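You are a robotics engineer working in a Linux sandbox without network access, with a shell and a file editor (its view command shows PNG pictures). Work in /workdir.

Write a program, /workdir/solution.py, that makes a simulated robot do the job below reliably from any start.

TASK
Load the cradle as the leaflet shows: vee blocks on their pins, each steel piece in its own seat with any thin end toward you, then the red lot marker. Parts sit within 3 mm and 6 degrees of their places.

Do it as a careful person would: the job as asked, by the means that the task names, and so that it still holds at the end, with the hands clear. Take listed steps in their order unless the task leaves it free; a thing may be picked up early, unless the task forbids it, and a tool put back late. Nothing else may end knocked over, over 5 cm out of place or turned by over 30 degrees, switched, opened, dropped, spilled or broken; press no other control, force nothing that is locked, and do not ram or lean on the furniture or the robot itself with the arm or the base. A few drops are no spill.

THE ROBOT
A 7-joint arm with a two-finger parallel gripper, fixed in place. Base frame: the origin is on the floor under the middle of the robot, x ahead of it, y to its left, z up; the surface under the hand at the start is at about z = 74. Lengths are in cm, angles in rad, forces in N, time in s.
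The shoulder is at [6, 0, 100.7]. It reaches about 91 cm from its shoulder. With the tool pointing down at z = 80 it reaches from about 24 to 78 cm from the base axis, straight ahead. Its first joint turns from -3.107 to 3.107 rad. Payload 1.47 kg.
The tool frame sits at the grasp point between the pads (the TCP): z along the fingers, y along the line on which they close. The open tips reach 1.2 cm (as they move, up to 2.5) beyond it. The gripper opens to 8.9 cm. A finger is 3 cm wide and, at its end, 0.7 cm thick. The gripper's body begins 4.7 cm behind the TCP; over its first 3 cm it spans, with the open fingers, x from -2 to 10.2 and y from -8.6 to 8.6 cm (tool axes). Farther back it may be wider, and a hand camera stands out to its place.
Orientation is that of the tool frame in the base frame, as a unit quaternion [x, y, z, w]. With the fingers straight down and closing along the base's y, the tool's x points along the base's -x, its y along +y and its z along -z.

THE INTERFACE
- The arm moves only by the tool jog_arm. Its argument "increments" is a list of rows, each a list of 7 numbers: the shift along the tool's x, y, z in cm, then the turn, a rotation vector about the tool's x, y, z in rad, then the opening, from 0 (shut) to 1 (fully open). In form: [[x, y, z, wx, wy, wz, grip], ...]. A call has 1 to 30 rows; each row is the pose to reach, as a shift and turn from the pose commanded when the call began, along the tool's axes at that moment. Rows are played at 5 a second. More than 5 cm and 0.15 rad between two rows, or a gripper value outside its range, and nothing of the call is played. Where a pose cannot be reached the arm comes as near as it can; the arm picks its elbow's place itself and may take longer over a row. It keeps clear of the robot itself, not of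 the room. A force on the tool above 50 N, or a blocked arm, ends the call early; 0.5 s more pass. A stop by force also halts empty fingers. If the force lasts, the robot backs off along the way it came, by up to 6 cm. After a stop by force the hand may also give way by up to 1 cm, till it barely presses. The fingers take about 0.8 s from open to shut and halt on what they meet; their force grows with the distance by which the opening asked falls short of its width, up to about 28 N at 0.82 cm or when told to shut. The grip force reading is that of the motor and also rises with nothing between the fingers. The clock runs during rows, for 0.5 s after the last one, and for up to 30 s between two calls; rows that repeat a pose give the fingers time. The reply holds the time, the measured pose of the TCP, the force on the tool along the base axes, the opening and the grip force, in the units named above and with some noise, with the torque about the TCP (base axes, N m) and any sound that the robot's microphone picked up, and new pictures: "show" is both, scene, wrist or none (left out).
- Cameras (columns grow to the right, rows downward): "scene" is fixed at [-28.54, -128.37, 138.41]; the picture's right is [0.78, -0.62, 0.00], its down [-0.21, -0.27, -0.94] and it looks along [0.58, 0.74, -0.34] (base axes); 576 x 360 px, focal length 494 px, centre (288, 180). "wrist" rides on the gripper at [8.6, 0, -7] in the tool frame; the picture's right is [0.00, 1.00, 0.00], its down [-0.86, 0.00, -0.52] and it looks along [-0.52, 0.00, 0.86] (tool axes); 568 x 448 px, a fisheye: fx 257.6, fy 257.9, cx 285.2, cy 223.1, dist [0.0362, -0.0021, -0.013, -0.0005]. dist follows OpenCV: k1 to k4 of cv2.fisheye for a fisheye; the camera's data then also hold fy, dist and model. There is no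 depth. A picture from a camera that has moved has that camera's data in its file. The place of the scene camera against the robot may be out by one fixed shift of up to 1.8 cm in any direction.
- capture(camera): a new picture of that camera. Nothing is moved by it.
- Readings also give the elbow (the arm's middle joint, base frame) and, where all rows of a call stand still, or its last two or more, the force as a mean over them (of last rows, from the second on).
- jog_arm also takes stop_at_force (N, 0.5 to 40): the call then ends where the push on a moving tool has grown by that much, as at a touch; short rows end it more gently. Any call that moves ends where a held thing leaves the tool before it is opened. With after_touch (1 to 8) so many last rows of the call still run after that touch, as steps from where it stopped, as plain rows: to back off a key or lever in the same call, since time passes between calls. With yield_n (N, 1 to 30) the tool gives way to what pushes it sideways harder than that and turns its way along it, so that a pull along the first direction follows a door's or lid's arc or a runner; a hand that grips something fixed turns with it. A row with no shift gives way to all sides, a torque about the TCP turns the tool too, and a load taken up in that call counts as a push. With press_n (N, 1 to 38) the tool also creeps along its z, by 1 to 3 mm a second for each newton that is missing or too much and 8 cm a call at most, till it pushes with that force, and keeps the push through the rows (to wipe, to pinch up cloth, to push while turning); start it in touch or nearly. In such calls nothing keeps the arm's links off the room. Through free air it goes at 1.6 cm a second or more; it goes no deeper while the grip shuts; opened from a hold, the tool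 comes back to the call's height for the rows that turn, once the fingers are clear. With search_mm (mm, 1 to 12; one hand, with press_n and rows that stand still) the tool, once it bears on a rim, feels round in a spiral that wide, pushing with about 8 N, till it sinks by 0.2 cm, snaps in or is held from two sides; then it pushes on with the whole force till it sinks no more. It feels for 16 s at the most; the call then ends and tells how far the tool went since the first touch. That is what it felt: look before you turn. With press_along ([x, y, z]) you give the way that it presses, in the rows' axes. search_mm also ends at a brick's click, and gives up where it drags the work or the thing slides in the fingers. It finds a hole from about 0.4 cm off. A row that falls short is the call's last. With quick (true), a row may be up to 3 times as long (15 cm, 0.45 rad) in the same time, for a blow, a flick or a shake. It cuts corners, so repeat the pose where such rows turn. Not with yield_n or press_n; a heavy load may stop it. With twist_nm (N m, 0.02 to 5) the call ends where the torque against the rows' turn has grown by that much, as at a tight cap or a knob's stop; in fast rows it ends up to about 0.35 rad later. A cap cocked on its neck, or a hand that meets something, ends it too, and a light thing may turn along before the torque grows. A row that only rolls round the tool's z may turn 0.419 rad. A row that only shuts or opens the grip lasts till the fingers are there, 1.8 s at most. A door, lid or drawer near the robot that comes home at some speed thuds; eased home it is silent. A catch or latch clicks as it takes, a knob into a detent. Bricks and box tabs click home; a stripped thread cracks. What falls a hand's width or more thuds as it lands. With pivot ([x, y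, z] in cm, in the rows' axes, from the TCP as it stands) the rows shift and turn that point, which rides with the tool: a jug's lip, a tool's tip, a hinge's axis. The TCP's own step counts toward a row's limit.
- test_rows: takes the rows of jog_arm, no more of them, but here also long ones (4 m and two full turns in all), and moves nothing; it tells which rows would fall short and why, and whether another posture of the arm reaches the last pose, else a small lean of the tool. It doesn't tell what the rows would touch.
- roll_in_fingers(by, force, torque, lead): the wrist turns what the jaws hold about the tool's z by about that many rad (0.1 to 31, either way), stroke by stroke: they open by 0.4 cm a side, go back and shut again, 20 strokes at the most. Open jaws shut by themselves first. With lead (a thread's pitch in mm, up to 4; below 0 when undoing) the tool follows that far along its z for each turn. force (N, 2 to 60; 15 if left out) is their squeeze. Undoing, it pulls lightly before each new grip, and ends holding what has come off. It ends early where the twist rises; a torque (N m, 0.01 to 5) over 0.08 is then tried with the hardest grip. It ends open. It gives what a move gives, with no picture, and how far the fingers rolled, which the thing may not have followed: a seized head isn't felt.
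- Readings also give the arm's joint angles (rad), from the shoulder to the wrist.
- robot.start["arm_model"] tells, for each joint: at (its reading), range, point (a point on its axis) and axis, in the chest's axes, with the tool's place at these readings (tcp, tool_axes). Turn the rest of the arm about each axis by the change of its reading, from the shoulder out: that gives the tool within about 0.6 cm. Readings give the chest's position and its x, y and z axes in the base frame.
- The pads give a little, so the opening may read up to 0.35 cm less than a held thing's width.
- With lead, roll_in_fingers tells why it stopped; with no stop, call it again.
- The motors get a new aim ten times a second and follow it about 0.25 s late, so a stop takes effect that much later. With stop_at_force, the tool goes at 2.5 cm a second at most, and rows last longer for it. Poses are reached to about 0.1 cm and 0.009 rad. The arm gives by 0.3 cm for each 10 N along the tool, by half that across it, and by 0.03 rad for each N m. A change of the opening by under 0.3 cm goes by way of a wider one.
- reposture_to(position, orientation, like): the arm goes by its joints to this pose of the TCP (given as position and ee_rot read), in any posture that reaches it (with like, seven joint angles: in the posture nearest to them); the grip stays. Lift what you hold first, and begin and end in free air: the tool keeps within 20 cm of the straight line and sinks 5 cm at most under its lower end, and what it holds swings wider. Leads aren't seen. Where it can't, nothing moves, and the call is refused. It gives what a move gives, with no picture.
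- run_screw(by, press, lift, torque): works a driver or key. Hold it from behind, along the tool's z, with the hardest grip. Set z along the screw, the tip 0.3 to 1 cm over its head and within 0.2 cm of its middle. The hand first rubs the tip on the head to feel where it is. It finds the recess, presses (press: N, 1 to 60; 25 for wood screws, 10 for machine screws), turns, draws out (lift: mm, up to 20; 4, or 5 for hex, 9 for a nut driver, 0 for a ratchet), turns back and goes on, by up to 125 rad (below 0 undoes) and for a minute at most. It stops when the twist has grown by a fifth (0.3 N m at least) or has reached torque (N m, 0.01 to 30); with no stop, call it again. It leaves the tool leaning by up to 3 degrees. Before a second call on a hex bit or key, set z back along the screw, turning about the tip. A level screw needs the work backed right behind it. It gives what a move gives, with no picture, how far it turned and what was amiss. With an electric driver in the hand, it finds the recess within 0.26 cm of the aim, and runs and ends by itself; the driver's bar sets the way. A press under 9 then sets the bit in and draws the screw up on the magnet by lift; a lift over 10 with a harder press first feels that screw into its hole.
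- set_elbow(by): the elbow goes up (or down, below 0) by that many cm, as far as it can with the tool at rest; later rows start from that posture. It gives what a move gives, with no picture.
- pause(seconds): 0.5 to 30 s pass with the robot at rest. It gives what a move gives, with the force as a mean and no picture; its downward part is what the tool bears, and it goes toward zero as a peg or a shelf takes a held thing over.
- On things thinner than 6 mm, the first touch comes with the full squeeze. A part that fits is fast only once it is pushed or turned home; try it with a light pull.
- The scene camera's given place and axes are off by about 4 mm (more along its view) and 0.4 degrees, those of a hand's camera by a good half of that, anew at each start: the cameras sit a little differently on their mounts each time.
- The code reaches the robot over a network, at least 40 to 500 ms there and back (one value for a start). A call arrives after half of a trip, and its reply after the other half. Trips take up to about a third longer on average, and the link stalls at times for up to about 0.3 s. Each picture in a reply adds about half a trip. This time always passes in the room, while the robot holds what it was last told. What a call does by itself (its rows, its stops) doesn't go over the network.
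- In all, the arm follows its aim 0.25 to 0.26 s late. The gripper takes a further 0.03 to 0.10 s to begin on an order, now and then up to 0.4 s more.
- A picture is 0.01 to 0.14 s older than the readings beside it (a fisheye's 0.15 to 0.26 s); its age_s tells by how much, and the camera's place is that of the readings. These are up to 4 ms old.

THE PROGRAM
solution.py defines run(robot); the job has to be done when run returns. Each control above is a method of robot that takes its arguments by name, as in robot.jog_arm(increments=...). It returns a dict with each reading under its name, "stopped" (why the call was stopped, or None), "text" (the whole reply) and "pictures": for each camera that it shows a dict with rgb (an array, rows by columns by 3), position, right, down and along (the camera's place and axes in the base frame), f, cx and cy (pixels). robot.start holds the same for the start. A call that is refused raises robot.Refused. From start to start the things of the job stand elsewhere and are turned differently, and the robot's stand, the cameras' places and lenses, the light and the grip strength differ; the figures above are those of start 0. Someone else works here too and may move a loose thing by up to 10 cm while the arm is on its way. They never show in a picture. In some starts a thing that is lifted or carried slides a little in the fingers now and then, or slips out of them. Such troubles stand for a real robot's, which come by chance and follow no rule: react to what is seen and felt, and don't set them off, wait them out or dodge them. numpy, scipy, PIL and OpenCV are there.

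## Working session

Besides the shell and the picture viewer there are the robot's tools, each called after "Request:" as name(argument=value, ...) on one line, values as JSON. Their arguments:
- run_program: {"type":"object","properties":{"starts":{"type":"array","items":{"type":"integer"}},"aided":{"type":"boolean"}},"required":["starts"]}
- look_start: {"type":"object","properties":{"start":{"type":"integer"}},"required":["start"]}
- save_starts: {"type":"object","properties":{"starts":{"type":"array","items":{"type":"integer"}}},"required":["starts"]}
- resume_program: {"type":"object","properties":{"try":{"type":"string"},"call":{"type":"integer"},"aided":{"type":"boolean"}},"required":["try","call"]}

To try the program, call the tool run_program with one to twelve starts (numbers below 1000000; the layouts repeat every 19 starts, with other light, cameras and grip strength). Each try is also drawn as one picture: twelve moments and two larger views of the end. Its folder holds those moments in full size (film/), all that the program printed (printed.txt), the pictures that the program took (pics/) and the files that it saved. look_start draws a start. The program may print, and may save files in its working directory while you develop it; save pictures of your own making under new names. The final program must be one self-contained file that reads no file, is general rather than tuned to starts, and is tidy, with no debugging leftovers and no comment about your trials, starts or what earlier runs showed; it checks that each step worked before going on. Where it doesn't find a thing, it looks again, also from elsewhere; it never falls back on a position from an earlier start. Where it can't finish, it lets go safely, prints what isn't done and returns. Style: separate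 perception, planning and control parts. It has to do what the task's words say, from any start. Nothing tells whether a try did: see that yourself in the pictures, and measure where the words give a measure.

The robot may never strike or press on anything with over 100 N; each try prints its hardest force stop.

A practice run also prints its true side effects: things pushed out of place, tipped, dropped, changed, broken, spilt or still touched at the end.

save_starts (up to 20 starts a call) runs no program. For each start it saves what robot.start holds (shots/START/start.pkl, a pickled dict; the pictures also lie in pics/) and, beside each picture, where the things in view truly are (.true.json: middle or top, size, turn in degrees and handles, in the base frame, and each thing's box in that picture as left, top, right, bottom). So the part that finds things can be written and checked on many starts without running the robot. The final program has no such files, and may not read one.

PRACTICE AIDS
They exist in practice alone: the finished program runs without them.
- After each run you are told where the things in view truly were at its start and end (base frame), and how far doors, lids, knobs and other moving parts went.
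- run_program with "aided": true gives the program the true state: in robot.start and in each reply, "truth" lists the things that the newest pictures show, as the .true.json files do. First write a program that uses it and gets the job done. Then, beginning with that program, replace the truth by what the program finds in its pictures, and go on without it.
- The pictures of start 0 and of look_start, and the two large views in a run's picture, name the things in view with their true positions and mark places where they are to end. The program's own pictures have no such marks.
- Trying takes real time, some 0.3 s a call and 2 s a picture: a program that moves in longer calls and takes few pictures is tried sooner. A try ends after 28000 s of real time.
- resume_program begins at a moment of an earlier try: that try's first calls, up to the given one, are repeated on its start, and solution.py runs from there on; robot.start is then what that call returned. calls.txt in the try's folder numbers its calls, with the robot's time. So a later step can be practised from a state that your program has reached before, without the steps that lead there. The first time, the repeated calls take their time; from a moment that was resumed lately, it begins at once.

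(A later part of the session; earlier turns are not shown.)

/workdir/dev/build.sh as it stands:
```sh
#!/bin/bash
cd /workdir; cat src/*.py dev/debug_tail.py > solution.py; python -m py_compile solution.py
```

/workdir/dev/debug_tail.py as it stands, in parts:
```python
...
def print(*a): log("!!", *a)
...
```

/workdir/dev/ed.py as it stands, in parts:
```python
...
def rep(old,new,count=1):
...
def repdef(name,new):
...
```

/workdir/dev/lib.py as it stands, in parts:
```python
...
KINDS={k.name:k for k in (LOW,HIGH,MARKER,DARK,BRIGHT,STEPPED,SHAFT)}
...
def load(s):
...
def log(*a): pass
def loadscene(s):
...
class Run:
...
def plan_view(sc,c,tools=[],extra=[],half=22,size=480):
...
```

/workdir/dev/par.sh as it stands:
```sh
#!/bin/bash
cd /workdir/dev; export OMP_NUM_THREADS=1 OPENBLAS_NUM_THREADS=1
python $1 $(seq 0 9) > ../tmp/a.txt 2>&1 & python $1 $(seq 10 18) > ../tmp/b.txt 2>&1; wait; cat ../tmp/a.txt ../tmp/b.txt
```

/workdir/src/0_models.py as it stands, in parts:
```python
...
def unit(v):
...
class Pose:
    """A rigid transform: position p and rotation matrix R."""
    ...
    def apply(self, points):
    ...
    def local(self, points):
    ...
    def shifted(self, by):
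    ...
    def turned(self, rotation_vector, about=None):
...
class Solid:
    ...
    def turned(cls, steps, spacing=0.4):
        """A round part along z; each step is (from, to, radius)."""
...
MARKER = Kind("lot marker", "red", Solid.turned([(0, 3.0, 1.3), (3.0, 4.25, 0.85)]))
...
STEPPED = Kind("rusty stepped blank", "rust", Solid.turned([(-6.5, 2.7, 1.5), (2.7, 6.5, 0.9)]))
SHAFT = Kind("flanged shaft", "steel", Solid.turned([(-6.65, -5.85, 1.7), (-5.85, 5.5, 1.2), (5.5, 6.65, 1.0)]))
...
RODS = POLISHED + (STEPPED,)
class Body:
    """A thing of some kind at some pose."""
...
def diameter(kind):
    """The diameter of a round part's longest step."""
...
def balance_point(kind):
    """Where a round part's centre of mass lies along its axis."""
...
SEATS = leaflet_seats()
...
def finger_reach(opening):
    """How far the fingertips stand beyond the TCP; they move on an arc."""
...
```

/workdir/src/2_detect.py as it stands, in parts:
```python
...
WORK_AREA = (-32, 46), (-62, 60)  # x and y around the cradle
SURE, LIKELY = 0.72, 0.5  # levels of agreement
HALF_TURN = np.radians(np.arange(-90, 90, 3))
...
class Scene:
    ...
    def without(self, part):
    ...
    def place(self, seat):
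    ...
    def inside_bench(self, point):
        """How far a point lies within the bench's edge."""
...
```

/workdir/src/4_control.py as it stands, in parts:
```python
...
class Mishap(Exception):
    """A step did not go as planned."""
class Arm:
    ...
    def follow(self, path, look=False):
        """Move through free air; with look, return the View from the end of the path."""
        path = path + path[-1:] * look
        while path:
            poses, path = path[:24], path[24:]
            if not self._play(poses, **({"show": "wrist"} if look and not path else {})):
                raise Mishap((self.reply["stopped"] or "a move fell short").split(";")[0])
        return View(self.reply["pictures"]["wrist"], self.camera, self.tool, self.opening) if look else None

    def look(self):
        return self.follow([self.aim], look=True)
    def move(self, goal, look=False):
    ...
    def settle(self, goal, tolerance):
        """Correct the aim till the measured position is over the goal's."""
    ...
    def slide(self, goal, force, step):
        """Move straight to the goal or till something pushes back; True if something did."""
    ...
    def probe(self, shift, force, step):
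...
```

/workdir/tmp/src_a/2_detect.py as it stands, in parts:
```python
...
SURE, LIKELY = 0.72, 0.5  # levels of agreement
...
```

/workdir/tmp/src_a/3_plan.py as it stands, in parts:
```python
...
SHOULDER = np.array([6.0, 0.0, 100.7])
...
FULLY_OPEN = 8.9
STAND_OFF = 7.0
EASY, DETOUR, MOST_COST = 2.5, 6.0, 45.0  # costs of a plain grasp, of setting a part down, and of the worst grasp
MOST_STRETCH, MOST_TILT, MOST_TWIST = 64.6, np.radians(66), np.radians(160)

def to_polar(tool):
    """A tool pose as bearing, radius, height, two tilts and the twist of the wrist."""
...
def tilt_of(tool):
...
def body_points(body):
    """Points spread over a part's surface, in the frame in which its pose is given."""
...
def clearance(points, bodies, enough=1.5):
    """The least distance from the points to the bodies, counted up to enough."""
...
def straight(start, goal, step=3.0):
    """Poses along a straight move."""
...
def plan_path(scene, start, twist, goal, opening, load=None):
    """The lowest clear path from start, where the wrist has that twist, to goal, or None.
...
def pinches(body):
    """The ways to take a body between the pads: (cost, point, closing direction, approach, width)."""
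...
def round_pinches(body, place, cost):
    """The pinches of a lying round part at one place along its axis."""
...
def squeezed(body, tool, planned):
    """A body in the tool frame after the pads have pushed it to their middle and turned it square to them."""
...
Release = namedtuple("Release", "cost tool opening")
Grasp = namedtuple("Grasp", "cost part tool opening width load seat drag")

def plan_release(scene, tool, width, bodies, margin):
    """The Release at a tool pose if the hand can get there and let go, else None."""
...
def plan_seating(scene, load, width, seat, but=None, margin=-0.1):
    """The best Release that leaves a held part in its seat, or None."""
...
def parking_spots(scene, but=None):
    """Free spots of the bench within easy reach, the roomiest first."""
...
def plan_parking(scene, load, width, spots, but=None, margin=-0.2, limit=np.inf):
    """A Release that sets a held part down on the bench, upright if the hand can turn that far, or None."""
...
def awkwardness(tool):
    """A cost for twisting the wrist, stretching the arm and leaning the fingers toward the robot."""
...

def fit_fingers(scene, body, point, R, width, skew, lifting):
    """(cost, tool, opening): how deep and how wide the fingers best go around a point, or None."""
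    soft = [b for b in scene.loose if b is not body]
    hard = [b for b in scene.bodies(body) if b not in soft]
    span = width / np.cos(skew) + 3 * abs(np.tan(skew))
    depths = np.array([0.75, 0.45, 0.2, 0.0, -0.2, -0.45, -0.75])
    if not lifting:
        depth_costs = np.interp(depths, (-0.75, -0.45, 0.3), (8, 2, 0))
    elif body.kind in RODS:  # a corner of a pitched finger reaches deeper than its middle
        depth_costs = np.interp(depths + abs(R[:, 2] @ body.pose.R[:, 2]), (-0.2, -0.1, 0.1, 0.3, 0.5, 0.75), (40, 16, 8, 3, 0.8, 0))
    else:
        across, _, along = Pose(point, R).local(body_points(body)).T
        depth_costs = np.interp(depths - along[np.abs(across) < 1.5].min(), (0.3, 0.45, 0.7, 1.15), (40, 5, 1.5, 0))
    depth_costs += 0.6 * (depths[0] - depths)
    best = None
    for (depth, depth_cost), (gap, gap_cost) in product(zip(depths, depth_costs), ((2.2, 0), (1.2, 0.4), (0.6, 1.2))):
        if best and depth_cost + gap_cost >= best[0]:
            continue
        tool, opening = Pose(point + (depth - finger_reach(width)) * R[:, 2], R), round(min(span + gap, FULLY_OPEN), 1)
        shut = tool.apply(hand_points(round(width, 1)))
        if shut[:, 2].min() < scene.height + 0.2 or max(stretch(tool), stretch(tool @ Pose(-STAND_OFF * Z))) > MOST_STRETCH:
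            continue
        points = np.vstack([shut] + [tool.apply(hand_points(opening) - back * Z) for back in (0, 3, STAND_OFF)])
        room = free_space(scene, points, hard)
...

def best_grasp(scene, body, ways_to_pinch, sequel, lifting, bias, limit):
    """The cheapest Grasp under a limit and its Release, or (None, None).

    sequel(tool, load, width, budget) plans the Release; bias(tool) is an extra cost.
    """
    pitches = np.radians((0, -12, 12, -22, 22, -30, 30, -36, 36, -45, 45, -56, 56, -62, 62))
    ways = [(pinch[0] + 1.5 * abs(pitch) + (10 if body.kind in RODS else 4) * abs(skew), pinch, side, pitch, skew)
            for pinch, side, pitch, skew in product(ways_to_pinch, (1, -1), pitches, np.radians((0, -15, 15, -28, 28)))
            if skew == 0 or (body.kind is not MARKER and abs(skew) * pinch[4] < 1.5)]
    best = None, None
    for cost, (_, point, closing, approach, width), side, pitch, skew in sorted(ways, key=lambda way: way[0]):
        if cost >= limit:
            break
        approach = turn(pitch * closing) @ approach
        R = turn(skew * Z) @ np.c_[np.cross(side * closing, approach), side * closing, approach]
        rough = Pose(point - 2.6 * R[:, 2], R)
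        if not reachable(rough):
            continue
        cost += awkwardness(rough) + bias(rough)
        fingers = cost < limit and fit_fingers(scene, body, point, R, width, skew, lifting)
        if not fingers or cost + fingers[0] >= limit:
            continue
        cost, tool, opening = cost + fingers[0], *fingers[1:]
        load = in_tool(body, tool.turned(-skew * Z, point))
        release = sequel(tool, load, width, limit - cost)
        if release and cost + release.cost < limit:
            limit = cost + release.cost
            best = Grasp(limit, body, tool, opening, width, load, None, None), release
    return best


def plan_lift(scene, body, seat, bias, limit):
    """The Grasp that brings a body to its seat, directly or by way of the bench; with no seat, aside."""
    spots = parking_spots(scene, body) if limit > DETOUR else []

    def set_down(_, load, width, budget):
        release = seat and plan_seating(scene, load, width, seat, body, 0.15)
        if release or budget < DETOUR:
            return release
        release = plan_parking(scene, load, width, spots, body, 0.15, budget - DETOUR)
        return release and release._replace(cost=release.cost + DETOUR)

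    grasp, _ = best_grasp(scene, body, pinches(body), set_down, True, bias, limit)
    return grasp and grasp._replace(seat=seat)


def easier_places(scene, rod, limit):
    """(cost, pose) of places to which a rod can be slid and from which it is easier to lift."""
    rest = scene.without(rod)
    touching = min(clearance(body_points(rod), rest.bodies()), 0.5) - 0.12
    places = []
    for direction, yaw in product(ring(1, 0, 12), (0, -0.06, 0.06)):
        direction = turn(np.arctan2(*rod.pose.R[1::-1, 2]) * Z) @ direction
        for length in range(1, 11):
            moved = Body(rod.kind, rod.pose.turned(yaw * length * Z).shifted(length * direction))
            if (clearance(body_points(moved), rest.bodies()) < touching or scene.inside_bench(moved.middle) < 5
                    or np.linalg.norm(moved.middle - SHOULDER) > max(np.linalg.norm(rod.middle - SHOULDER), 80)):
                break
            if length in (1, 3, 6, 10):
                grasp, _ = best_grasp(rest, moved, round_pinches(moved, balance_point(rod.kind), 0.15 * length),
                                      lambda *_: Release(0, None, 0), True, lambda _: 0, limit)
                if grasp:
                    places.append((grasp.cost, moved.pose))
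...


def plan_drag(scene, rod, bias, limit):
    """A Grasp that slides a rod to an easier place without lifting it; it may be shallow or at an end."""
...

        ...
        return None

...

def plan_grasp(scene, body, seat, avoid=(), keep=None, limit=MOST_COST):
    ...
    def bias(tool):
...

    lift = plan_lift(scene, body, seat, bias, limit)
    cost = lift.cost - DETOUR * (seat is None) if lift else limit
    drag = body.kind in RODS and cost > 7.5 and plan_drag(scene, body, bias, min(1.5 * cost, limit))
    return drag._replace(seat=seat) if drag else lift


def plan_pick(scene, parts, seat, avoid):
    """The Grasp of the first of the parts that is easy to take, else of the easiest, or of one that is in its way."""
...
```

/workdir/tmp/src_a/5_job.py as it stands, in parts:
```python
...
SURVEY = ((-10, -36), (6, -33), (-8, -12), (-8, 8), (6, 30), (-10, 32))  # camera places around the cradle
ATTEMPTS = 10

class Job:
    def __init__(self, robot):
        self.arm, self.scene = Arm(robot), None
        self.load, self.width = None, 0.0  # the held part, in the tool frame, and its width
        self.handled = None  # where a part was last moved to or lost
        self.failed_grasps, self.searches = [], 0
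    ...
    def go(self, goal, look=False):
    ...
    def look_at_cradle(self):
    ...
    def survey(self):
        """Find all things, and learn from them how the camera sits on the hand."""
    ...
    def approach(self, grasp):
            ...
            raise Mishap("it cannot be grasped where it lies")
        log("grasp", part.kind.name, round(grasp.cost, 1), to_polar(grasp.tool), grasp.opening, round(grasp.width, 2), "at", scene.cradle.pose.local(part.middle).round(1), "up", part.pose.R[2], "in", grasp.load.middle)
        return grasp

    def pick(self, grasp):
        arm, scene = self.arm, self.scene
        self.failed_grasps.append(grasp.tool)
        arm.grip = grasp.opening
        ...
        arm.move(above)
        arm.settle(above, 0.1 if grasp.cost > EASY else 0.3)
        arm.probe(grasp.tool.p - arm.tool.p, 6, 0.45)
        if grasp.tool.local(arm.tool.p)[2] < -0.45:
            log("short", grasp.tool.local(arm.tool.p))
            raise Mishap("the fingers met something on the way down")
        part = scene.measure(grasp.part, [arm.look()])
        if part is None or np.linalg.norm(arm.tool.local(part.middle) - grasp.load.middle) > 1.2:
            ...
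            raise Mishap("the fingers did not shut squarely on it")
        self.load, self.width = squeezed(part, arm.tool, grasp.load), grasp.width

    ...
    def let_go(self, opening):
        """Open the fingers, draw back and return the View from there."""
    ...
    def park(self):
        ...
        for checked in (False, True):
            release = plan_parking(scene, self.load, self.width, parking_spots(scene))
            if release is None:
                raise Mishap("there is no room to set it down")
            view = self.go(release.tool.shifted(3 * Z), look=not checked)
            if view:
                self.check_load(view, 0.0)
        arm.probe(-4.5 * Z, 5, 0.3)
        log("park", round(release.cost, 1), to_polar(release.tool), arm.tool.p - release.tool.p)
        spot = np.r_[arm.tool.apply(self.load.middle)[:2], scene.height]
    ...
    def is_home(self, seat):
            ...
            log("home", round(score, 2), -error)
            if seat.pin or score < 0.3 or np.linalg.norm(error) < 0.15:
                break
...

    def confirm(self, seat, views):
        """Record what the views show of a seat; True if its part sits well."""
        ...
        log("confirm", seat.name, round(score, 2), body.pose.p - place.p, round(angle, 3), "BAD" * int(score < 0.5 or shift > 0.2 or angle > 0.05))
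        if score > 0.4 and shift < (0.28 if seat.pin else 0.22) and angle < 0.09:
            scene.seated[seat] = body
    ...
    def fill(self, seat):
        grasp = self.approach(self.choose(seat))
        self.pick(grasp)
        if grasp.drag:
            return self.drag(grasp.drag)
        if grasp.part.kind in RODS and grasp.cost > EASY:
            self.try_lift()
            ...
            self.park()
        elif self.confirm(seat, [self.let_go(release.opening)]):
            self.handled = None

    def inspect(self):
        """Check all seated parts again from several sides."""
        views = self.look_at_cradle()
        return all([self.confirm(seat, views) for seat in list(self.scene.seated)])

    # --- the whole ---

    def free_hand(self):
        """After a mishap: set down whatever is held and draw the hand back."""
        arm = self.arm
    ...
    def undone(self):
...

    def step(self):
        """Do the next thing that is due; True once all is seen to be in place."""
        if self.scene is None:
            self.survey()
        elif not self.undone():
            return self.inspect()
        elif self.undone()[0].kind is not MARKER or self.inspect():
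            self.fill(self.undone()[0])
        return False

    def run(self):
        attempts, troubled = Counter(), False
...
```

View /workdir/tmp/m1.png

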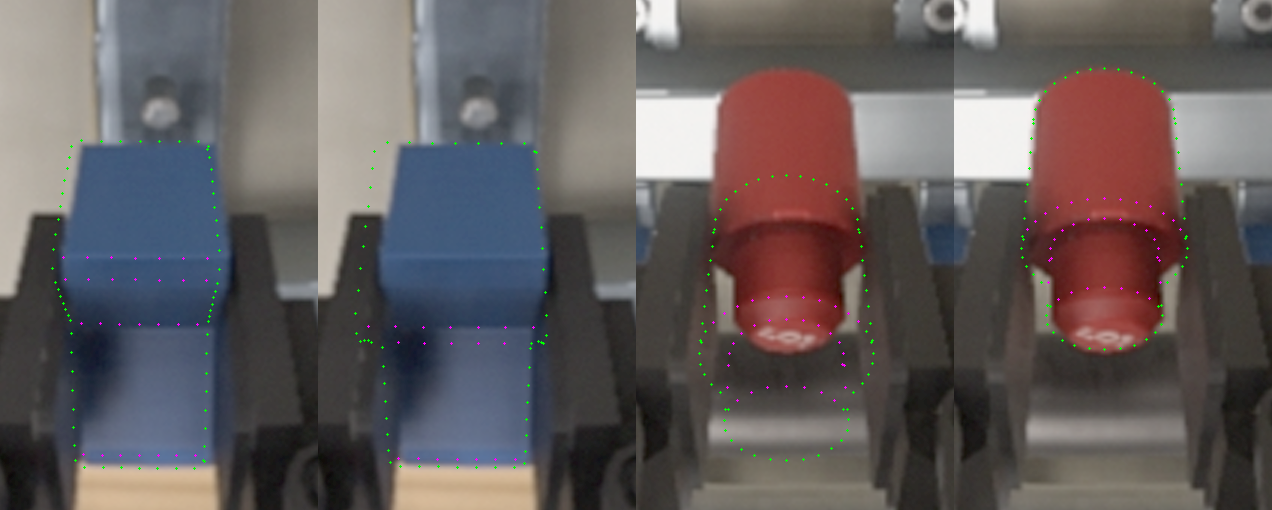

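```bash
cd /workdir/dev && sed -i "s/for j in (i-1,i,i+1) for t in r.shots\[j\]\[5\] if 'vee' in t\['name'\]),key=lambda t:np.linalg.norm(t\['centre'\]-v.tool.apply(8\*Z)))/for j in (i-1,i,i+1) for t in r.shots[j][5] if 'vee' in t['name']),key=lambda t:np.linalg.norm(t['centre']-v.tool.apply(8*Z)),default=None)\n        if t is None: continue/" t36.py && python t36.py && echo drawn
```

```text
drawn
```

View /workdir/tmp/m1.png

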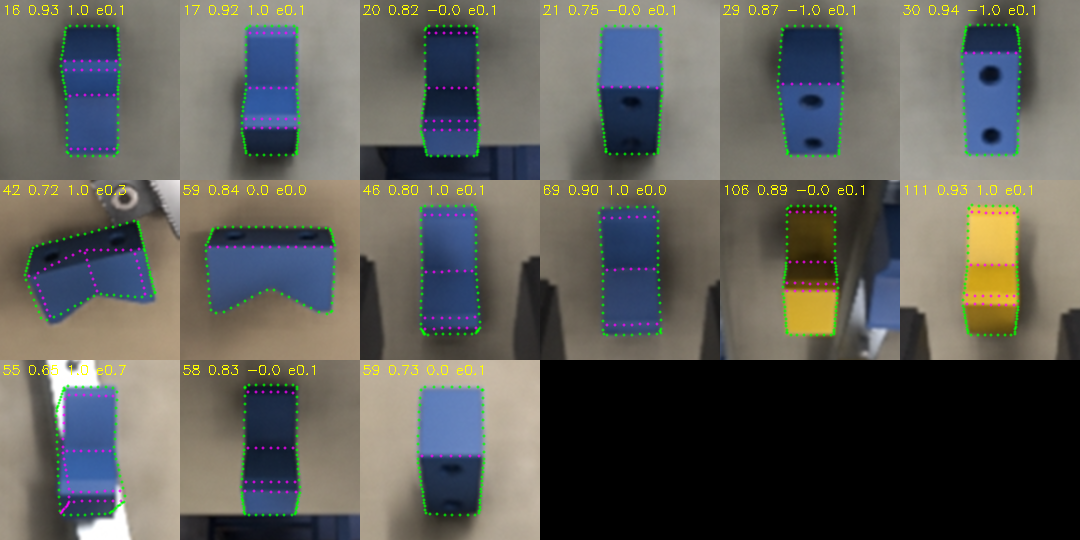

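```bash
cd /workdir/dev && cat > e3.py <<'E'
from ed import *
rep("SURE, LIKELY = 0.72, 0.5","SURE, LIKELY = 0.82, 0.5")
rep("if skew == 0 or (body.kind is not MARKER and abs(skew) * pinch[4] < 1.5)]","if skew == 0 or (body.kind is not MARKER and pinch[4] < 3.1)]")
E
python e3.py; cat > t27.py <<'E'
from lib import *
ims=[]
for s in (8,14,16):
    sc,V,th=loadscene(s); b=max((b for b in sc.loose if b.kind is STEPPED),key=lambda b:np.linalg.norm(b.middle-SHOULDER))
    sc.loose=[q for q in sc.loose if q is b or q.kind in (SHAFT,MARKER)]
    for seat in SEATS[:13]: sc.seated[seat]=Body(seat.kind,sc.place(seat))
    ways = [pinch for place in (0, -2, 2, -4, 4, -5.5, 5.5) for pinch in round_pinches(b, place, 0.1 * abs(place))]
    g,_=best_grasp(sc,b,ways,lambda *_: Release(0, None, 0),False,lambda t:0,40)
    print(s,b.pose.p,b.pose.R[:,2],sc.inside_bench(b.middle),g and (round(g.cost,1),g.load.middle,to_polar(g.tool),g.opening))
    ims.append(plan_view(sc,b.middle-[4,-4,0],[(g.tool,g.opening)] if g else [],size=380))
cv2.imwrite('../tmp/m1.png',np.hstack(ims))
E
python t27.py && echo drawn
```

```text
8 [ 69.248 -57.057  76.022] [-0.182  0.978  0.099] 15.89163542231575 (np.float64(4.5), array([ 3.889, -0.   ,  6.189]), array([-0.681, 79.788, 78.346, -0.445, -0.522, -0.706]), np.float64(4.0))
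14 [ 80.862 -43.701  75.498] [ 0.881  0.473 -0.001] 21.670702432520283 (np.float64(9.2), array([ 1.414, -0.   ,  3.662]), array([-0.558, 84.308, 77.089,  0.418, -0.664,  0.562]), np.float64(7.2))
16 [ 61.544 -65.366  75.518] [ 0.973  0.23  -0.006] 17.60000745816806 (np.float64(9.1), array([4.763, 0.   , 5.398]), array([-0.936, 82.181, 77.713,  0.362, -0.497,  1.264]), np.float64(3.6))
drawn
```

View /workdir/tmp/m1.png

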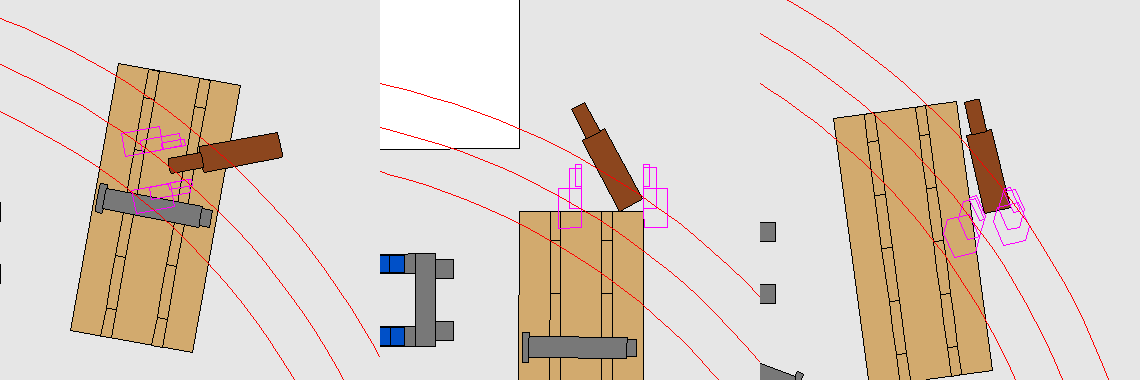

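```bash
cd /workdir/dev && grep -c "SURE, LIKELY = 0.82" ../src/2_detect.py; grep -B4 "swings" ../runs/018_start6/log.txt | cut -c1-150; cat > e4.py <<'E'
from ed import *
rep('''Grasp = namedtuple("Grasp", "cost part tool opening width load seat drag")''',
'''Grasp = namedtuple("Grasp", "cost part tool opening width load release way seat", defaults=("lift", None))''')
rep("def fit_fingers(scene, body, point, R, width, skew, lifting):","def fit_fingers(scene, body, point, R, width, skew):")
rep('''    depths = np.array([0.75, 0.45, 0.2, 0.0, -0.2, -0.45, -0.75])
    if not lifting:
        depth_costs = np.interp(depths, (-0.75, -0.45, 0.3), (8, 2, 0))
    elif body.kind in RODS:''','''    depths = np.array([0.75, 0.45, 0.2, 0.0, -0.2, -0.45, -0.75])
    if body.kind in RODS:''')
rep('''def best_grasp(scene, body, ways_to_pinch, sequel, lifting, bias, limit):
    """The cheapest Grasp under a limit and its Release, or (None, None).

    sequel(tool, load, width, budget) plans the Release; bias(tool) is an extra cost.''','''def best_grasp(scene, body, ways_to_pinch, sequel, bias, limit):
    """The cheapest Grasp under a limit, or None.

    sequel(tool, load, width, budget) plans its Release; bias(tool) is an extra cost.''')
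rep("    best = None, None\n","    best = None\n")
rep("fit_fingers(scene, body, point, R, width, skew, lifting)\n","fit_fingers(scene, body, point, R, width, skew)\n")
rep("best = Grasp(limit, body, tool, opening, width, load, None, None), release","best = Grasp(limit, body, tool, opening, width, load, release)")
rep('''    grasp, _ = best_grasp(scene, body, pinches(body), set_down, True, bias, limit)
    return grasp and grasp._replace(seat=seat)
''','''    return best_grasp(scene, body, pinches(body), set_down, bias, limit)
''')
repdef('easier_places','''
def remoteness(rod):
    """How far a rod's centre of mass is from the shoulder; lying across the line of reach counts as farther."""
    reach = (rod.pose.apply(balance_point(rod.kind) * Z) - SHOULDER) * [1, 1, 0]
    return np.linalg.norm(reach) + 3 * np.linalg.norm(np.cross(unit(reach), rod.pose.R[:, 2]))
''')
repdef('plan_drag','''
def plan_tow(scene, rod, bias, limit):
    """A Grasp that raises the near end of a far rod and draws it toward the robot, or None."""
    bodies = scene.bodies(rod)
    walls = [b for b in bodies if b is not scene.board]
    outward = np.sign(rod.pose.local(rod.middle + unit((rod.middle - SHOULDER) * [1, 1, 0]))[2])
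    touching = min(clearance(body_points(rod), walls), 0.5) - 0.2

    def tow(tool, load, width, _):
        goals = []
        for yaw, length in product((0, -0.25, 0.25, -0.5, 0.5, -0.8, 0.8), (0, 3, 5, 8)):
            swung = tool.turned(yaw * Z, (tool @ load.pose).apply(6 * outward * Z))
            goal = swung.shifted(-length * outward * (swung @ load.pose).R[:, 2] * [1, 1, 0])
            far = remoteness(Body(rod.kind, goal @ load.pose))
            if far < remoteness(rod) - 2:
                goals.append((0.5 * max(far - 76, 0) + abs(yaw) + 0.1 * length, goal))
        for cost, goal in sorted(goals, key=lambda pair: pair[0]):
            if all(plan_release(scene, pose.shifted(TOW_RISE * Z), width, bodies, 0.1)
                   and clearance(pose.apply(body_points(load)), walls) > touching for pose in straight(tool, goal, 2.0)[::-1]):
                return Release(cost, goal, width + 1.0)
        return None

    ways = [pinch for place in (0, 1.5, 3, 4.5, 5.5) for pinch in round_pinches(rod, -outward * place, 0.1 * place)]
    grasp = best_grasp(scene, rod, ways, tow, bias, limit)
    return grasp and grasp._replace(way="tow")


def plan_roll(scene, rod, seat, bias, limit):
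    """A Grasp that rolls a rod away from what hems it in, with the shut fingers on its back, or None."""
    rest, best = scene.without(rod), None
    touching = min(clearance(body_points(rod), rest.bodies()), 0.0) - 0.12
    across = unit(np.cross(rod.pose.R[:, 2], Z))
    for way in (across, -across):
        rolled = Body(rod.kind, rod.pose.shifted(ROLL_LENGTH * way))
        lift = clearance(body_points(rolled), rest.bodies()) > touching and plan_lift(rest, rolled, seat, bias, limit - 3)
        for place, side in product((0, -2, 2), (1, -1)) if lift else ():
            back = rod.pose.apply((balance_point(rod.kind) + place) * Z) + diameter(rod.kind) / 2 * Z
            tool = Pose(back + finger_reach(0) * Z + 0.2 * way, np.c_[side * way, np.cross(side * way, Z), -Z])
            release = plan_release(scene, tool.shifted(2 * ROLL_LENGTH * way), 0, rest.bodies(), 0.05)
            cost = lift.cost + 1 + 0.2 * abs(place) + awkwardness(tool) + bias(tool)
            if release and cost < limit and plan_release(scene, tool, 0, rest.bodies(), 0.05):
                best, limit = Grasp(cost, rod, tool, 0.3, 0, None, release, "roll"), cost
    return best
''')
rep('''    lift = plan_lift(scene, body, seat, bias, limit)
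    cost = lift.cost - DETOUR * (seat is None) if lift else limit
    drag = body.kind in RODS and cost > 7.5 and plan_drag(scene, body, bias, min(1.5 * cost, limit))
    return drag._replace(seat=seat) if drag else lift
''','''    grasp = plan_lift(scene, body, seat, bias, limit)
    cost = grasp.cost if grasp else limit
    if body.kind in RODS and cost > DOUBTFUL + DETOUR * (seat is None):
        towed = remoteness(body) > 80 and plan_tow(scene, body, bias, min(cost + DETOUR, limit))
        grasp = towed or plan_roll(scene, body, seat, bias, cost) or grasp
    return grasp and grasp._replace(seat=seat)
''')
rep('''STAND_OFF = 7.0
EASY, DETOUR, MOST_COST = 2.5, 6.0, 45.0  # costs of a plain grasp, of setting a part down, and of the worst grasp
''','''STAND_OFF, TOW_RISE, ROLL_LENGTH = 7.0, 2.2, 1.1
EASY, DOUBTFUL, MOST_COST = 2.5, 5.5, 45.0  # costs of grasps
DETOUR = 6.0  # the cost of setting a part down on the way
''')
# job
repdef('    drag','''
    def tow(self, release):
        """Raise the held end of a rod, draw it along and lay it down."""
        arm = self.arm
        arm.probe(TOW_RISE * Z, 15, 0.4)
        arm.slide(release.tool.shifted(TOW_RISE * Z), 10, 0.4)
        log("tow", arm.tool.p - release.tool.p, arm.opening, arm.reply["stopped"])
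        arm.probe(-(TOW_RISE + 0.3) * Z, 6, 0.25)
        log("laid", arm.tool.p - release.tool.p, arm.opening, arm.reply["contact_force"])
        self.let_go(release.opening)

    def roll(self, grasp):
        """Set the shut fingers on a rod's back and roll it aside."""
        arm = self.arm
        self.line_up(grasp)
        arm.probe(-3.6 * Z, 4, 0.45)
        if not arm.probe(-1.6 * Z, 2.5, 0.1) or abs(arm.tool.p[2] - grasp.tool.p[2]) > 0.6:
            raise Mishap("the fingers did not come down on its back")
        log("touch", arm.tool.p - grasp.tool.p, arm.reply["contact_force"])
        arm.slide(Pose(np.r_[grasp.release.tool.p[:2], arm.aim.p[2] - 0.05], arm.aim.R), 15, 0.2)
        log("rolled", arm.tool.p - grasp.release.tool.p, arm.reply["contact_force"], arm.reply["stopped"])
        arm.move(arm.aim.shifted(4 * Z))
        self.scene.loose.remove(grasp.part)
''')
rep('''    def pick(self, grasp):
        arm, scene = self.arm, self.scene
        self.failed_grasps.append(grasp.tool)''','''    def line_up(self, grasp):
        arm = self.arm
        self.failed_grasps.append(grasp.tool)''')
rep('''        arm.settle(above, 0.1 if grasp.cost > EASY else 0.3)
''','''        arm.settle(above, 0.1 if grasp.cost > EASY else 0.3)

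    def pick(self, grasp):
        arm, scene = self.arm, self.scene
        self.line_up(grasp)
''')
rep('''        self.pick(grasp)
        if grasp.drag:
            return self.drag(grasp.drag)
''','''        if grasp.way == "roll":
            return self.roll(grasp)
        self.pick(grasp)
        if grasp.way == "tow":
            return self.tow(grasp.release)
''')
rep('''log("grasp", part.kind.name, round(grasp.cost, 1),''','''log(grasp.way, part.kind.name, round(grasp.cost, 1),''')
rep('''"in", grasp.load.middle)''','''"in", grasp.load and grasp.load.middle)''')
# park fallback
rep('''        self.load, self.width = None, 0.0  # the held part, in the tool frame, and its width
''','''        self.load, self.grasp = None, None  # the held part, in the tool frame, and how it was taken
''')
rep("self.load, self.width = squeezed(part, arm.tool, grasp.load), grasp.width","self.load, self.grasp = squeezed(part, arm.tool, grasp.load), grasp")
rep('''            release = plan_parking(scene, self.load, self.width, parking_spots(scene))
''','''            spots, width = parking_spots(scene), self.grasp.width
            release = plan_parking(scene, self.load, width, spots) or plan_parking(scene, self.grasp.load, width, spots)
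''')
rep('''            view = self.go(release.tool.shifted(3 * Z), look=not checked)
''','''            drop = 3 + scene.height - release.tool.apply(self.load.corners)[:, 2].min()
            view = self.go(release.tool.shifted(max(drop, 3) * Z), look=not checked)
''')
rep('''        arm.probe(-4.5 * Z, 5, 0.3)
''','''        arm.slide(release.tool.shifted(-1.5 * Z), 8 if self.load.kind in RODS else 5, 0.3)
''')
rep("self.width","self.grasp.width",4)
# resync
rep('''                raise Mishap((self.reply["stopped"] or "a move fell short").split(";")[0])
''','''                raise Mishap((self.reply["stopped"] or "a move fell short").split(";")[0])
        if np.linalg.norm(self.tool.p - self.aim.p) > 0.4:  # in free air the tool is where it is commanded
            self.aim = Pose(self.tool.p, self.aim.R)
''')
rep("ATTEMPTS = 10","ATTEMPTS = 14")
E
python e4.py && cat > t14.py <<'E'
from lib import *
for s in map(int,sys.argv[1:]):
    sc,V,th=loadscene(s); t0=time.time(); out=''
    for seat in SEATS:
      for k in range(5):
        parts=sorted((b for b in sc.loose if b.kind is seat.kind),key=lambda b:np.linalg.norm(b.middle-sc.place(seat).p))
        g=plan_pick(sc,parts,seat,[])
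        if not g: out+=f' | {seat.kind.name[:4]} NONE'; sc.loose.remove(parts[0]); break
        b=g.part; sc.loose.remove(b); q=to_polar(g.tool); r=g.seat and g.way=='lift' and plan_seating(sc,g.load,g.width,seat)
        if g.cost>4 or not r: out+=f' | {b.kind.name[:4]} c{g.cost:.1f} r{q[1]:.0f} t{np.degrees(tilt_of(g.tool)):.0f} gap{g.opening-g.width:.1f}'
        if r:
            if not plan_path(sc,g.tool,q[5],r.tool.shifted(2*Z),g.width,g.load): out+=' NOPATH'
            break
        r=g.release; sc.loose.append(Body(b.kind,b.pose.shifted((r.tool.p-g.tool.p)/2) if g.way=='roll' else r.tool@g.load.pose))
        while g.way=='tow' and clearance(body_points(sc.loose[-1]),[sc.board])<0: sc.loose[-1].pose=sc.loose[-1].pose.shifted(.1*Z)
        out+=f' {g.way.upper()}{(sc.loose[-1].middle-b.middle).round(1)[:2]}' if g.way!='lift' else ' PARK'
      sc.seated[seat]=Body(seat.kind,sc.place(seat))
    print(s,round(time.time()-t0),out)
E
time ./par.sh t14.py
```

```text
1
[90] measure rusty stepped blank 0.65 [-0.09 -0.01 -0.  ]
[90] shut 2.98 [-0.9, 0.0, -0.4] [ 0.08 -0.08 -0.06] [1.953, -1.328, -2.454, 0.766, -0.895, 0.817, 1.374]
[91] held [0.24 0.24 0.54] [-0.61 -0.01  1.38] 0.4
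[92] measure rusty stepped blank 0.75 [ 0.45  0.04 -0.  ]
[92] !! rusty stepped blank for seat 4: it swings in the fingers
0 6 
1 6  | dark c4.9 r77 t18 gap2.2
2 8  | dark c5.7 r78 t16 gap2.2 TOW[0.6 8. ]
3 3 
4 28  | brig c6.4 r69 t25 gap2.2 | rust c4.3 r82 t26 gap2.2
5 20  | rust c4.8 r40 t10 gap0.6
6 18  | low  c5.1 r71 t22 gap2.2 | rust c4.8 r78 t27 gap2.2 TOW[-4.1  8.2]
7 15  | low  c5.5 r74 t22 gap2.2 | rust c4.1 r77 t20 gap1.2 TOW[-6.2  1.8]
8 117  | rust c8.7 r80 t39 gap2.2 TOW[-0.9  4.9] | rust c7.6 r80 t39 gap1.2 TOW[2. 8.]
9 152  | low  c9.3 r57 t0 gap2.2 | low  c5.2 r74 t30 gap2.2 | dark c4.7 r76 t19 gap2.2 | rust c6.3 r80 t32 gap2.2 TOW[-7.8  2.2]
10 7 
11 14  | low  c4.5 r82 t36 gap2.2 | brig c4.3 r56 t20 gap2.2
12 28  | rust c8.4 r75 t22 gap2.2 PARK | dark c5.7 r80 t24 gap2.2 TOW[-7.8  4.9]
13 36  | high c4.6 r78 t30 gap4.1 | dark c6.1 r57 t24 gap0.6
14 20  | rust c12.7 r84 t45 gap4.2 TOW[-7.6 -1.4] | rust c4.8 r79 t23 gap2.2
15 3 
16 19  | high c8.9 r65 t30 gap1.5 | rust c3.2 r79 t36 gap2.2 TOW[-8.   0.6] | rust c13.9 r83 t45 gap4.2 TOW[-7.8  0.6] | rust c4.4 r79 t30 gap2.2
17 6  | brig c3.4 r78 t26 gap2.2 TOW[-7.9  1. ] | rust c4.0 r79 t24 gap1.2
18 5 
real	6m16.279s
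user	8m34.231s
sys	0m0.733s
```

```bash
cd /workdir/dev && cat > e5.py <<'E'
from ed import *
rep("np.linalg.norm(error) < 0.15:","np.linalg.norm(error) < 0.1:")
rep('''    def confirm(self, seat, views):''','''    def confirm(self, seat, views, tolerance):''')
rep("if score > 0.4 and shift < (0.28 if seat.pin else 0.22) and angle < 0.09:","if score > 0.4 and shift < tolerance + 0.05 * bool(seat.pin) and angle < 0.09:")
rep("self.confirm(seat, [self.let_go(release.opening)]):","self.confirm(seat, [self.let_go(release.opening)], 0.19):")
repdef('    inspect','''
    def inspect(self):
        """Check the seated parts again from several sides; a piece that lies well vouches for its blocks."""
        scene, views, sound = self.scene, self.look_at_cradle(), set()
        for seat in reversed(SEATS):
            if seat in scene.seated and seat.pose.p[1] not in sound:
                if self.confirm(seat, views, 0.24) and seat.kind in RODS:
                    sound.add(seat.pose.p[1])
''')
repdef('    step','''
    def step(self):
        """Do the next thing that is due; True once all is seen to be in place."""
        if self.scene is None:
            self.survey()
        elif self.undone():
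            self.fill(self.undone()[0])
        if all(seat.kind is MARKER for seat in self.undone()):
            self.inspect()
        return not self.undone()
''')
E
python e5.py; ./build.sh
```

```text
(no output)
```

Request:
run_program(starts=[14], aided=true)

```text
start 14: the program ran to its end; ended at 721 s after 290 calls; force stops 0; side effects: green lead a was pushed out of place; picture: runs/019_start14/film.png
truly, at the start (base frame, cm): low vee block middle [45.9, 15.8, 75.3], turned 5.0 degrees; low vee block middle [69.0, 21.3, 75.3], turned -29.0 degrees; low vee block middle [82.6, 17.3, 75.3], turned 53.0 degrees; low vee block middle [44.8, 37.1, 75.3], turned 116.0 degrees; low vee block middle [58.3, 39.3, 75.3], turned 117.0 degrees; low vee block middle [54.5, 6.7, 75.3], turned 117.0 degrees; low vee block middle [76.2, 29.7, 75.3], turned -166.0 degrees; high vee block middle [53.7, 25.7, 75.6], turned 16.0 degrees; high vee block middle [75.6, 14.4, 75.6], turned 164.0 degrees; low vee block middle [65.2, 29.2, 75.3], turned 89.0 degrees; lot marker middle [47.6, -3.5, 76.2], turned -71.0 degrees; dark round blank middle [70.4, -28.2, 75.4], turned -94.0 degrees; bright round blank middle [51.0, -24.6, 75.3], turned 49.0 degrees; rusty stepped blank middle [80.8, -43.7, 75.5], turned 118.0 degrees; rusty stepped blank middle [50.1, -51.7, 75.7], turned -17.0 degrees; flanged shaft middle [58.6, -40.8, 76.6], turned 0.0 degrees
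truly, at the end (base frame, cm): low vee block middle [68.3, -6.0, 77.7], turned 90.0 degrees; low vee block middle [68.3, 0.2, 77.7], turned 90.0 degrees; low vee block middle [59.9, -18.4, 77.7], turned 90.0 degrees; low vee block middle [59.9, 0.2, 77.7], turned 90.0 degrees; low vee block middle [59.9, 6.4, 77.7], turned 90.0 degrees; low vee block middle [68.3, 6.5, 77.7], turned -90.0 degrees; low vee block middle [68.3, -18.3, 77.7], turned -90.0 degrees; high vee block middle [59.9, -12.2, 78.0], turned 90.0 degrees; high vee block middle [59.9, -6.0, 78.0], turned -90.0 degrees; low vee block middle [68.3, -12.2, 77.7], turned 90.0 degrees; lot marker middle [64.1, 11.0, 78.6], turned 18.0 degrees; dark round blank middle [64.1, 6.4, 79.6], turned -90.0 degrees; bright round blank middle [64.1, 0.2, 79.5], turned 90.0 degrees; rusty stepped blank middle [64.2, -12.2, 79.7], turned -90.0 degrees; rusty stepped blank middle [64.1, -6.0, 79.7], turned -90.0 degrees; flanged shaft middle [64.3, -18.4, 79.4], turned -90.0 degrees
2 mishaps; [134] !! The cradle is loaded.
```

```bash
cd /workdir && dev/mis.sh 14 | cut -c1-140; cd dev; python acc.py 019
```

```text
#### /workdir/runs/019_start14
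[41] == low for near pins 2 223.5
[42] measure low 0.88 [ 0.1 -0.09 0 ]
[42] lift low 0.1 [ 0.76 53.67 76.97 0 0 1.25] 4.2 2.0 at [-19.2 43.1 1.3] up [ 0 0 1.] in [0 0 1.7]
[43] measure low 0.0 [0.05 0.01 0 ]
[43] !! it is not between the fingers
[89] == rusty for seat 4 449.4
[91] measure rusty 0.9 [-0.05 0.09 0.16]
[91] tow rusty 12.5 [-0.57 83.96 76.98 0.42 -0.65 0.57] 7.2 3.0 at [ 16.7 -37.7 1.6] up [-1. -0.01 -0.01] in [2.12 0 4.12]
[92] measure rusty 0.83 [-0.04 -0.03 -0.01]
[92] !! it is not between the fingers
[92] == rusty for seat 4 467.1
[93] measure rusty 0.9 [0 0.02 -0.01]
[93] tow rusty 13.5 [-0.57 83.58 77.39 0.47 -0.64 0.87] 6.1 3.0 at [ 16.7 -37.7 1.5] up [-1. -0.01 -0.01] in [2.12 0 4.77]
[94] measure rusty 0.86 [-0.02 -0.02 -0.01]
[94] shut 3.02 [-0.7, 0.6, 3.2] [ 0.13 0.01 -0.09]
[94] tow [ 0.18 -0.22 2.17] 3.01 None
[94] laid [ 0.04 -0.39 0.88] 3.01 [0.1, -1.0, -0.7]
[95] == rusty for seat 4 499.1
[100] measure rusty 0.91 [ 0.05 0.03 0 ]
[100] tow rusty 5.9 [-0.67 77.64 78.05 0.4 -0.32 0.89] 5.2 3.0 at [ 9.3 -40.6 2.1] up [-1. 0 -0.01] in [4.76 0 5. ]
[101] measure rusty 0.9 [-0.02 0.02 -0.01]
[101] shut 2.98 [-0.5, 0.1, -0.2] [ 0.05 -0.1 -0.14]
[101] tow [-0.06 -0.2 2.38] 2.98 None
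[101] laid [-0.17 -0.3 1.96] 2.98 [0.4, -1.1, -1.5]
 14 cr[ 0.03  0.04 -0.03] felt0 | +0.04: +0.04 -0.02 | +0.04: +0.01 -0.02 | +0.04: +0.10 +0.06 | +0.14: -0.02 +0.11 | +0.09: +0.09 +0.13 
```

```bash
cd /workdir/dev && cat > t37.py <<'E'
from lib import *
r=Run('019_start14'); last={}
for i,sh in enumerate(r.shots,1):
    for t in sh[5] or []:
        if t['name'] not in KINDS:
            if t['name'] not in last or np.linalg.norm(np.subtract(last[t['name']],t['centre']))>.3: print(i,t['name'],t['centre'],t['size'],sh[1])
            last[t['name']]=t['centre']
E
python t37.py; python - <<'E'
import cv2,glob,numpy as np
F=sorted(glob.glob('/workdir/runs/019_start14/film/*.png')); print([f[-8:-4] for f in F], cv2.imread(F[0]).shape)
cv2.imwrite('/workdir/tmp/m1.png',np.hstack([cv2.resize(cv2.imread(f),(640,400)) for f in (F[0],F[-1])]))
E
```

```text
['0_0s', '_29s', '_65s', '104s', '134s', '168s', '214s', '274s', '339s', '474s', '599s', '721s'] (400, 640, 3)
```

View /workdir/tmp/m1.png

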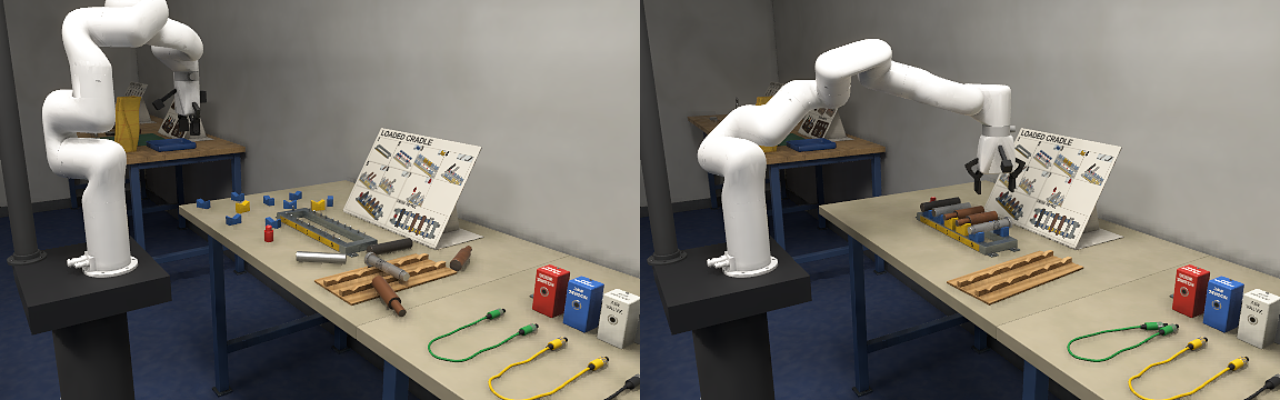

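```bash
cd /workdir && sed -n '/^\[101\] laid/,$p' runs/019_start14/log.txt | grep -v confirm | cut -c1-165 | head -24; python - <<'E'
import cv2,glob,numpy as np
F=sorted(glob.glob('/workdir/runs/019_start14/film/*.png'))
cv2.imwrite('/workdir/tmp/m1.png',np.hstack([cv2.imread(f)[100:,220:] for f in F[8:11]]))
E
```

```text
[101] laid [-0.17 -0.3   1.96] 2.98 [0.4, -1.1, -1.5]
[102] == rusty stepped blank for seat 4 582.8
[105] measure flanged shaft 0.36 [-0.92 -0.29  0.  ]
[107] measure rusty stepped blank 0.78 [-0.11  0.05  0.03]
[107] lift rusty stepped blank 4.3 [-0.82 80.09 77.39  0.   -0.41 -2.69] 5.2 3.0 at [ -2.2 -53.8   1.6] up [-1.    0.   -0.01] in [-0.98  0.    2.39]
[108] measure rusty stepped blank 0.62 [-0.01 -0.03 -0.02]
[108] shut 3.0 [0.0, -0.6, 0.9] [ 0.06 -0.02  0.07] [-0.503, 1.368, -0.843, 0.778, 1.019, 0.853, 2.353]
[109] held [0.61 0.69 0.69] [-0.03 -0.02  0.07] -0.01
[110] held [0.8 0.8 0.8] [ 0.  0. -0.] -0.0
[110] down [ 0.12 -0.01  0.1 ] [0.052, 1.11, -0.538, 0.827, 0.37, 1.651, -0.339]
[111] home 0.72 [ 0.04 -0.01  0.  ]
[111]   off [-0.23 -0.11 -0.53] [-0. -0.  0.] 4.44 [-0.08, 1.215, -0.435, 0.422, 0.309, 1.895, -0.271]
[112] == flanged shaft for seat 5 626.2
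[115] measure flanged shaft 0.7 [-0.08  0.05 -0.01]
[115] lift flanged shaft 2.6 [-0.64 63.96 78.65 -0.   -0.    2.32] 4.6 2.4 at [ -6.7 -32.7   2.6] up [-1. -0.  0.] in [-0.52 -0.    2.04]
[116] measure flanged shaft 0.62 [-0. -0. -0.]
[116] shut 2.43 [1.0, -0.9, 0.0] [-0.07  0.05 -0.02] [-0.487, 0.792, -0.204, 1.433, 0.176, 0.93, -2.419]
[117] held [0.71 0.74 0.74] [-0.04 -0.01  0.1 ] -0.0
[118] held [0.74 0.75 0.75] [-0.   -0.    0.03] -0.0
[118] down [-0.02  0.03  0.04] [0.072, 0.712, -0.482, 1.56, 0.38, 0.962, -0.536]
[119] home 0.59 [-0.11  0.04  0.  ]
[120] home 0.6 [ 0.08 -0.    0.  ]
[125] == lot marker for the end pin 680.0
[126] measure lot marker 0.89 [ 0.06  0.01 -0.  ]
```

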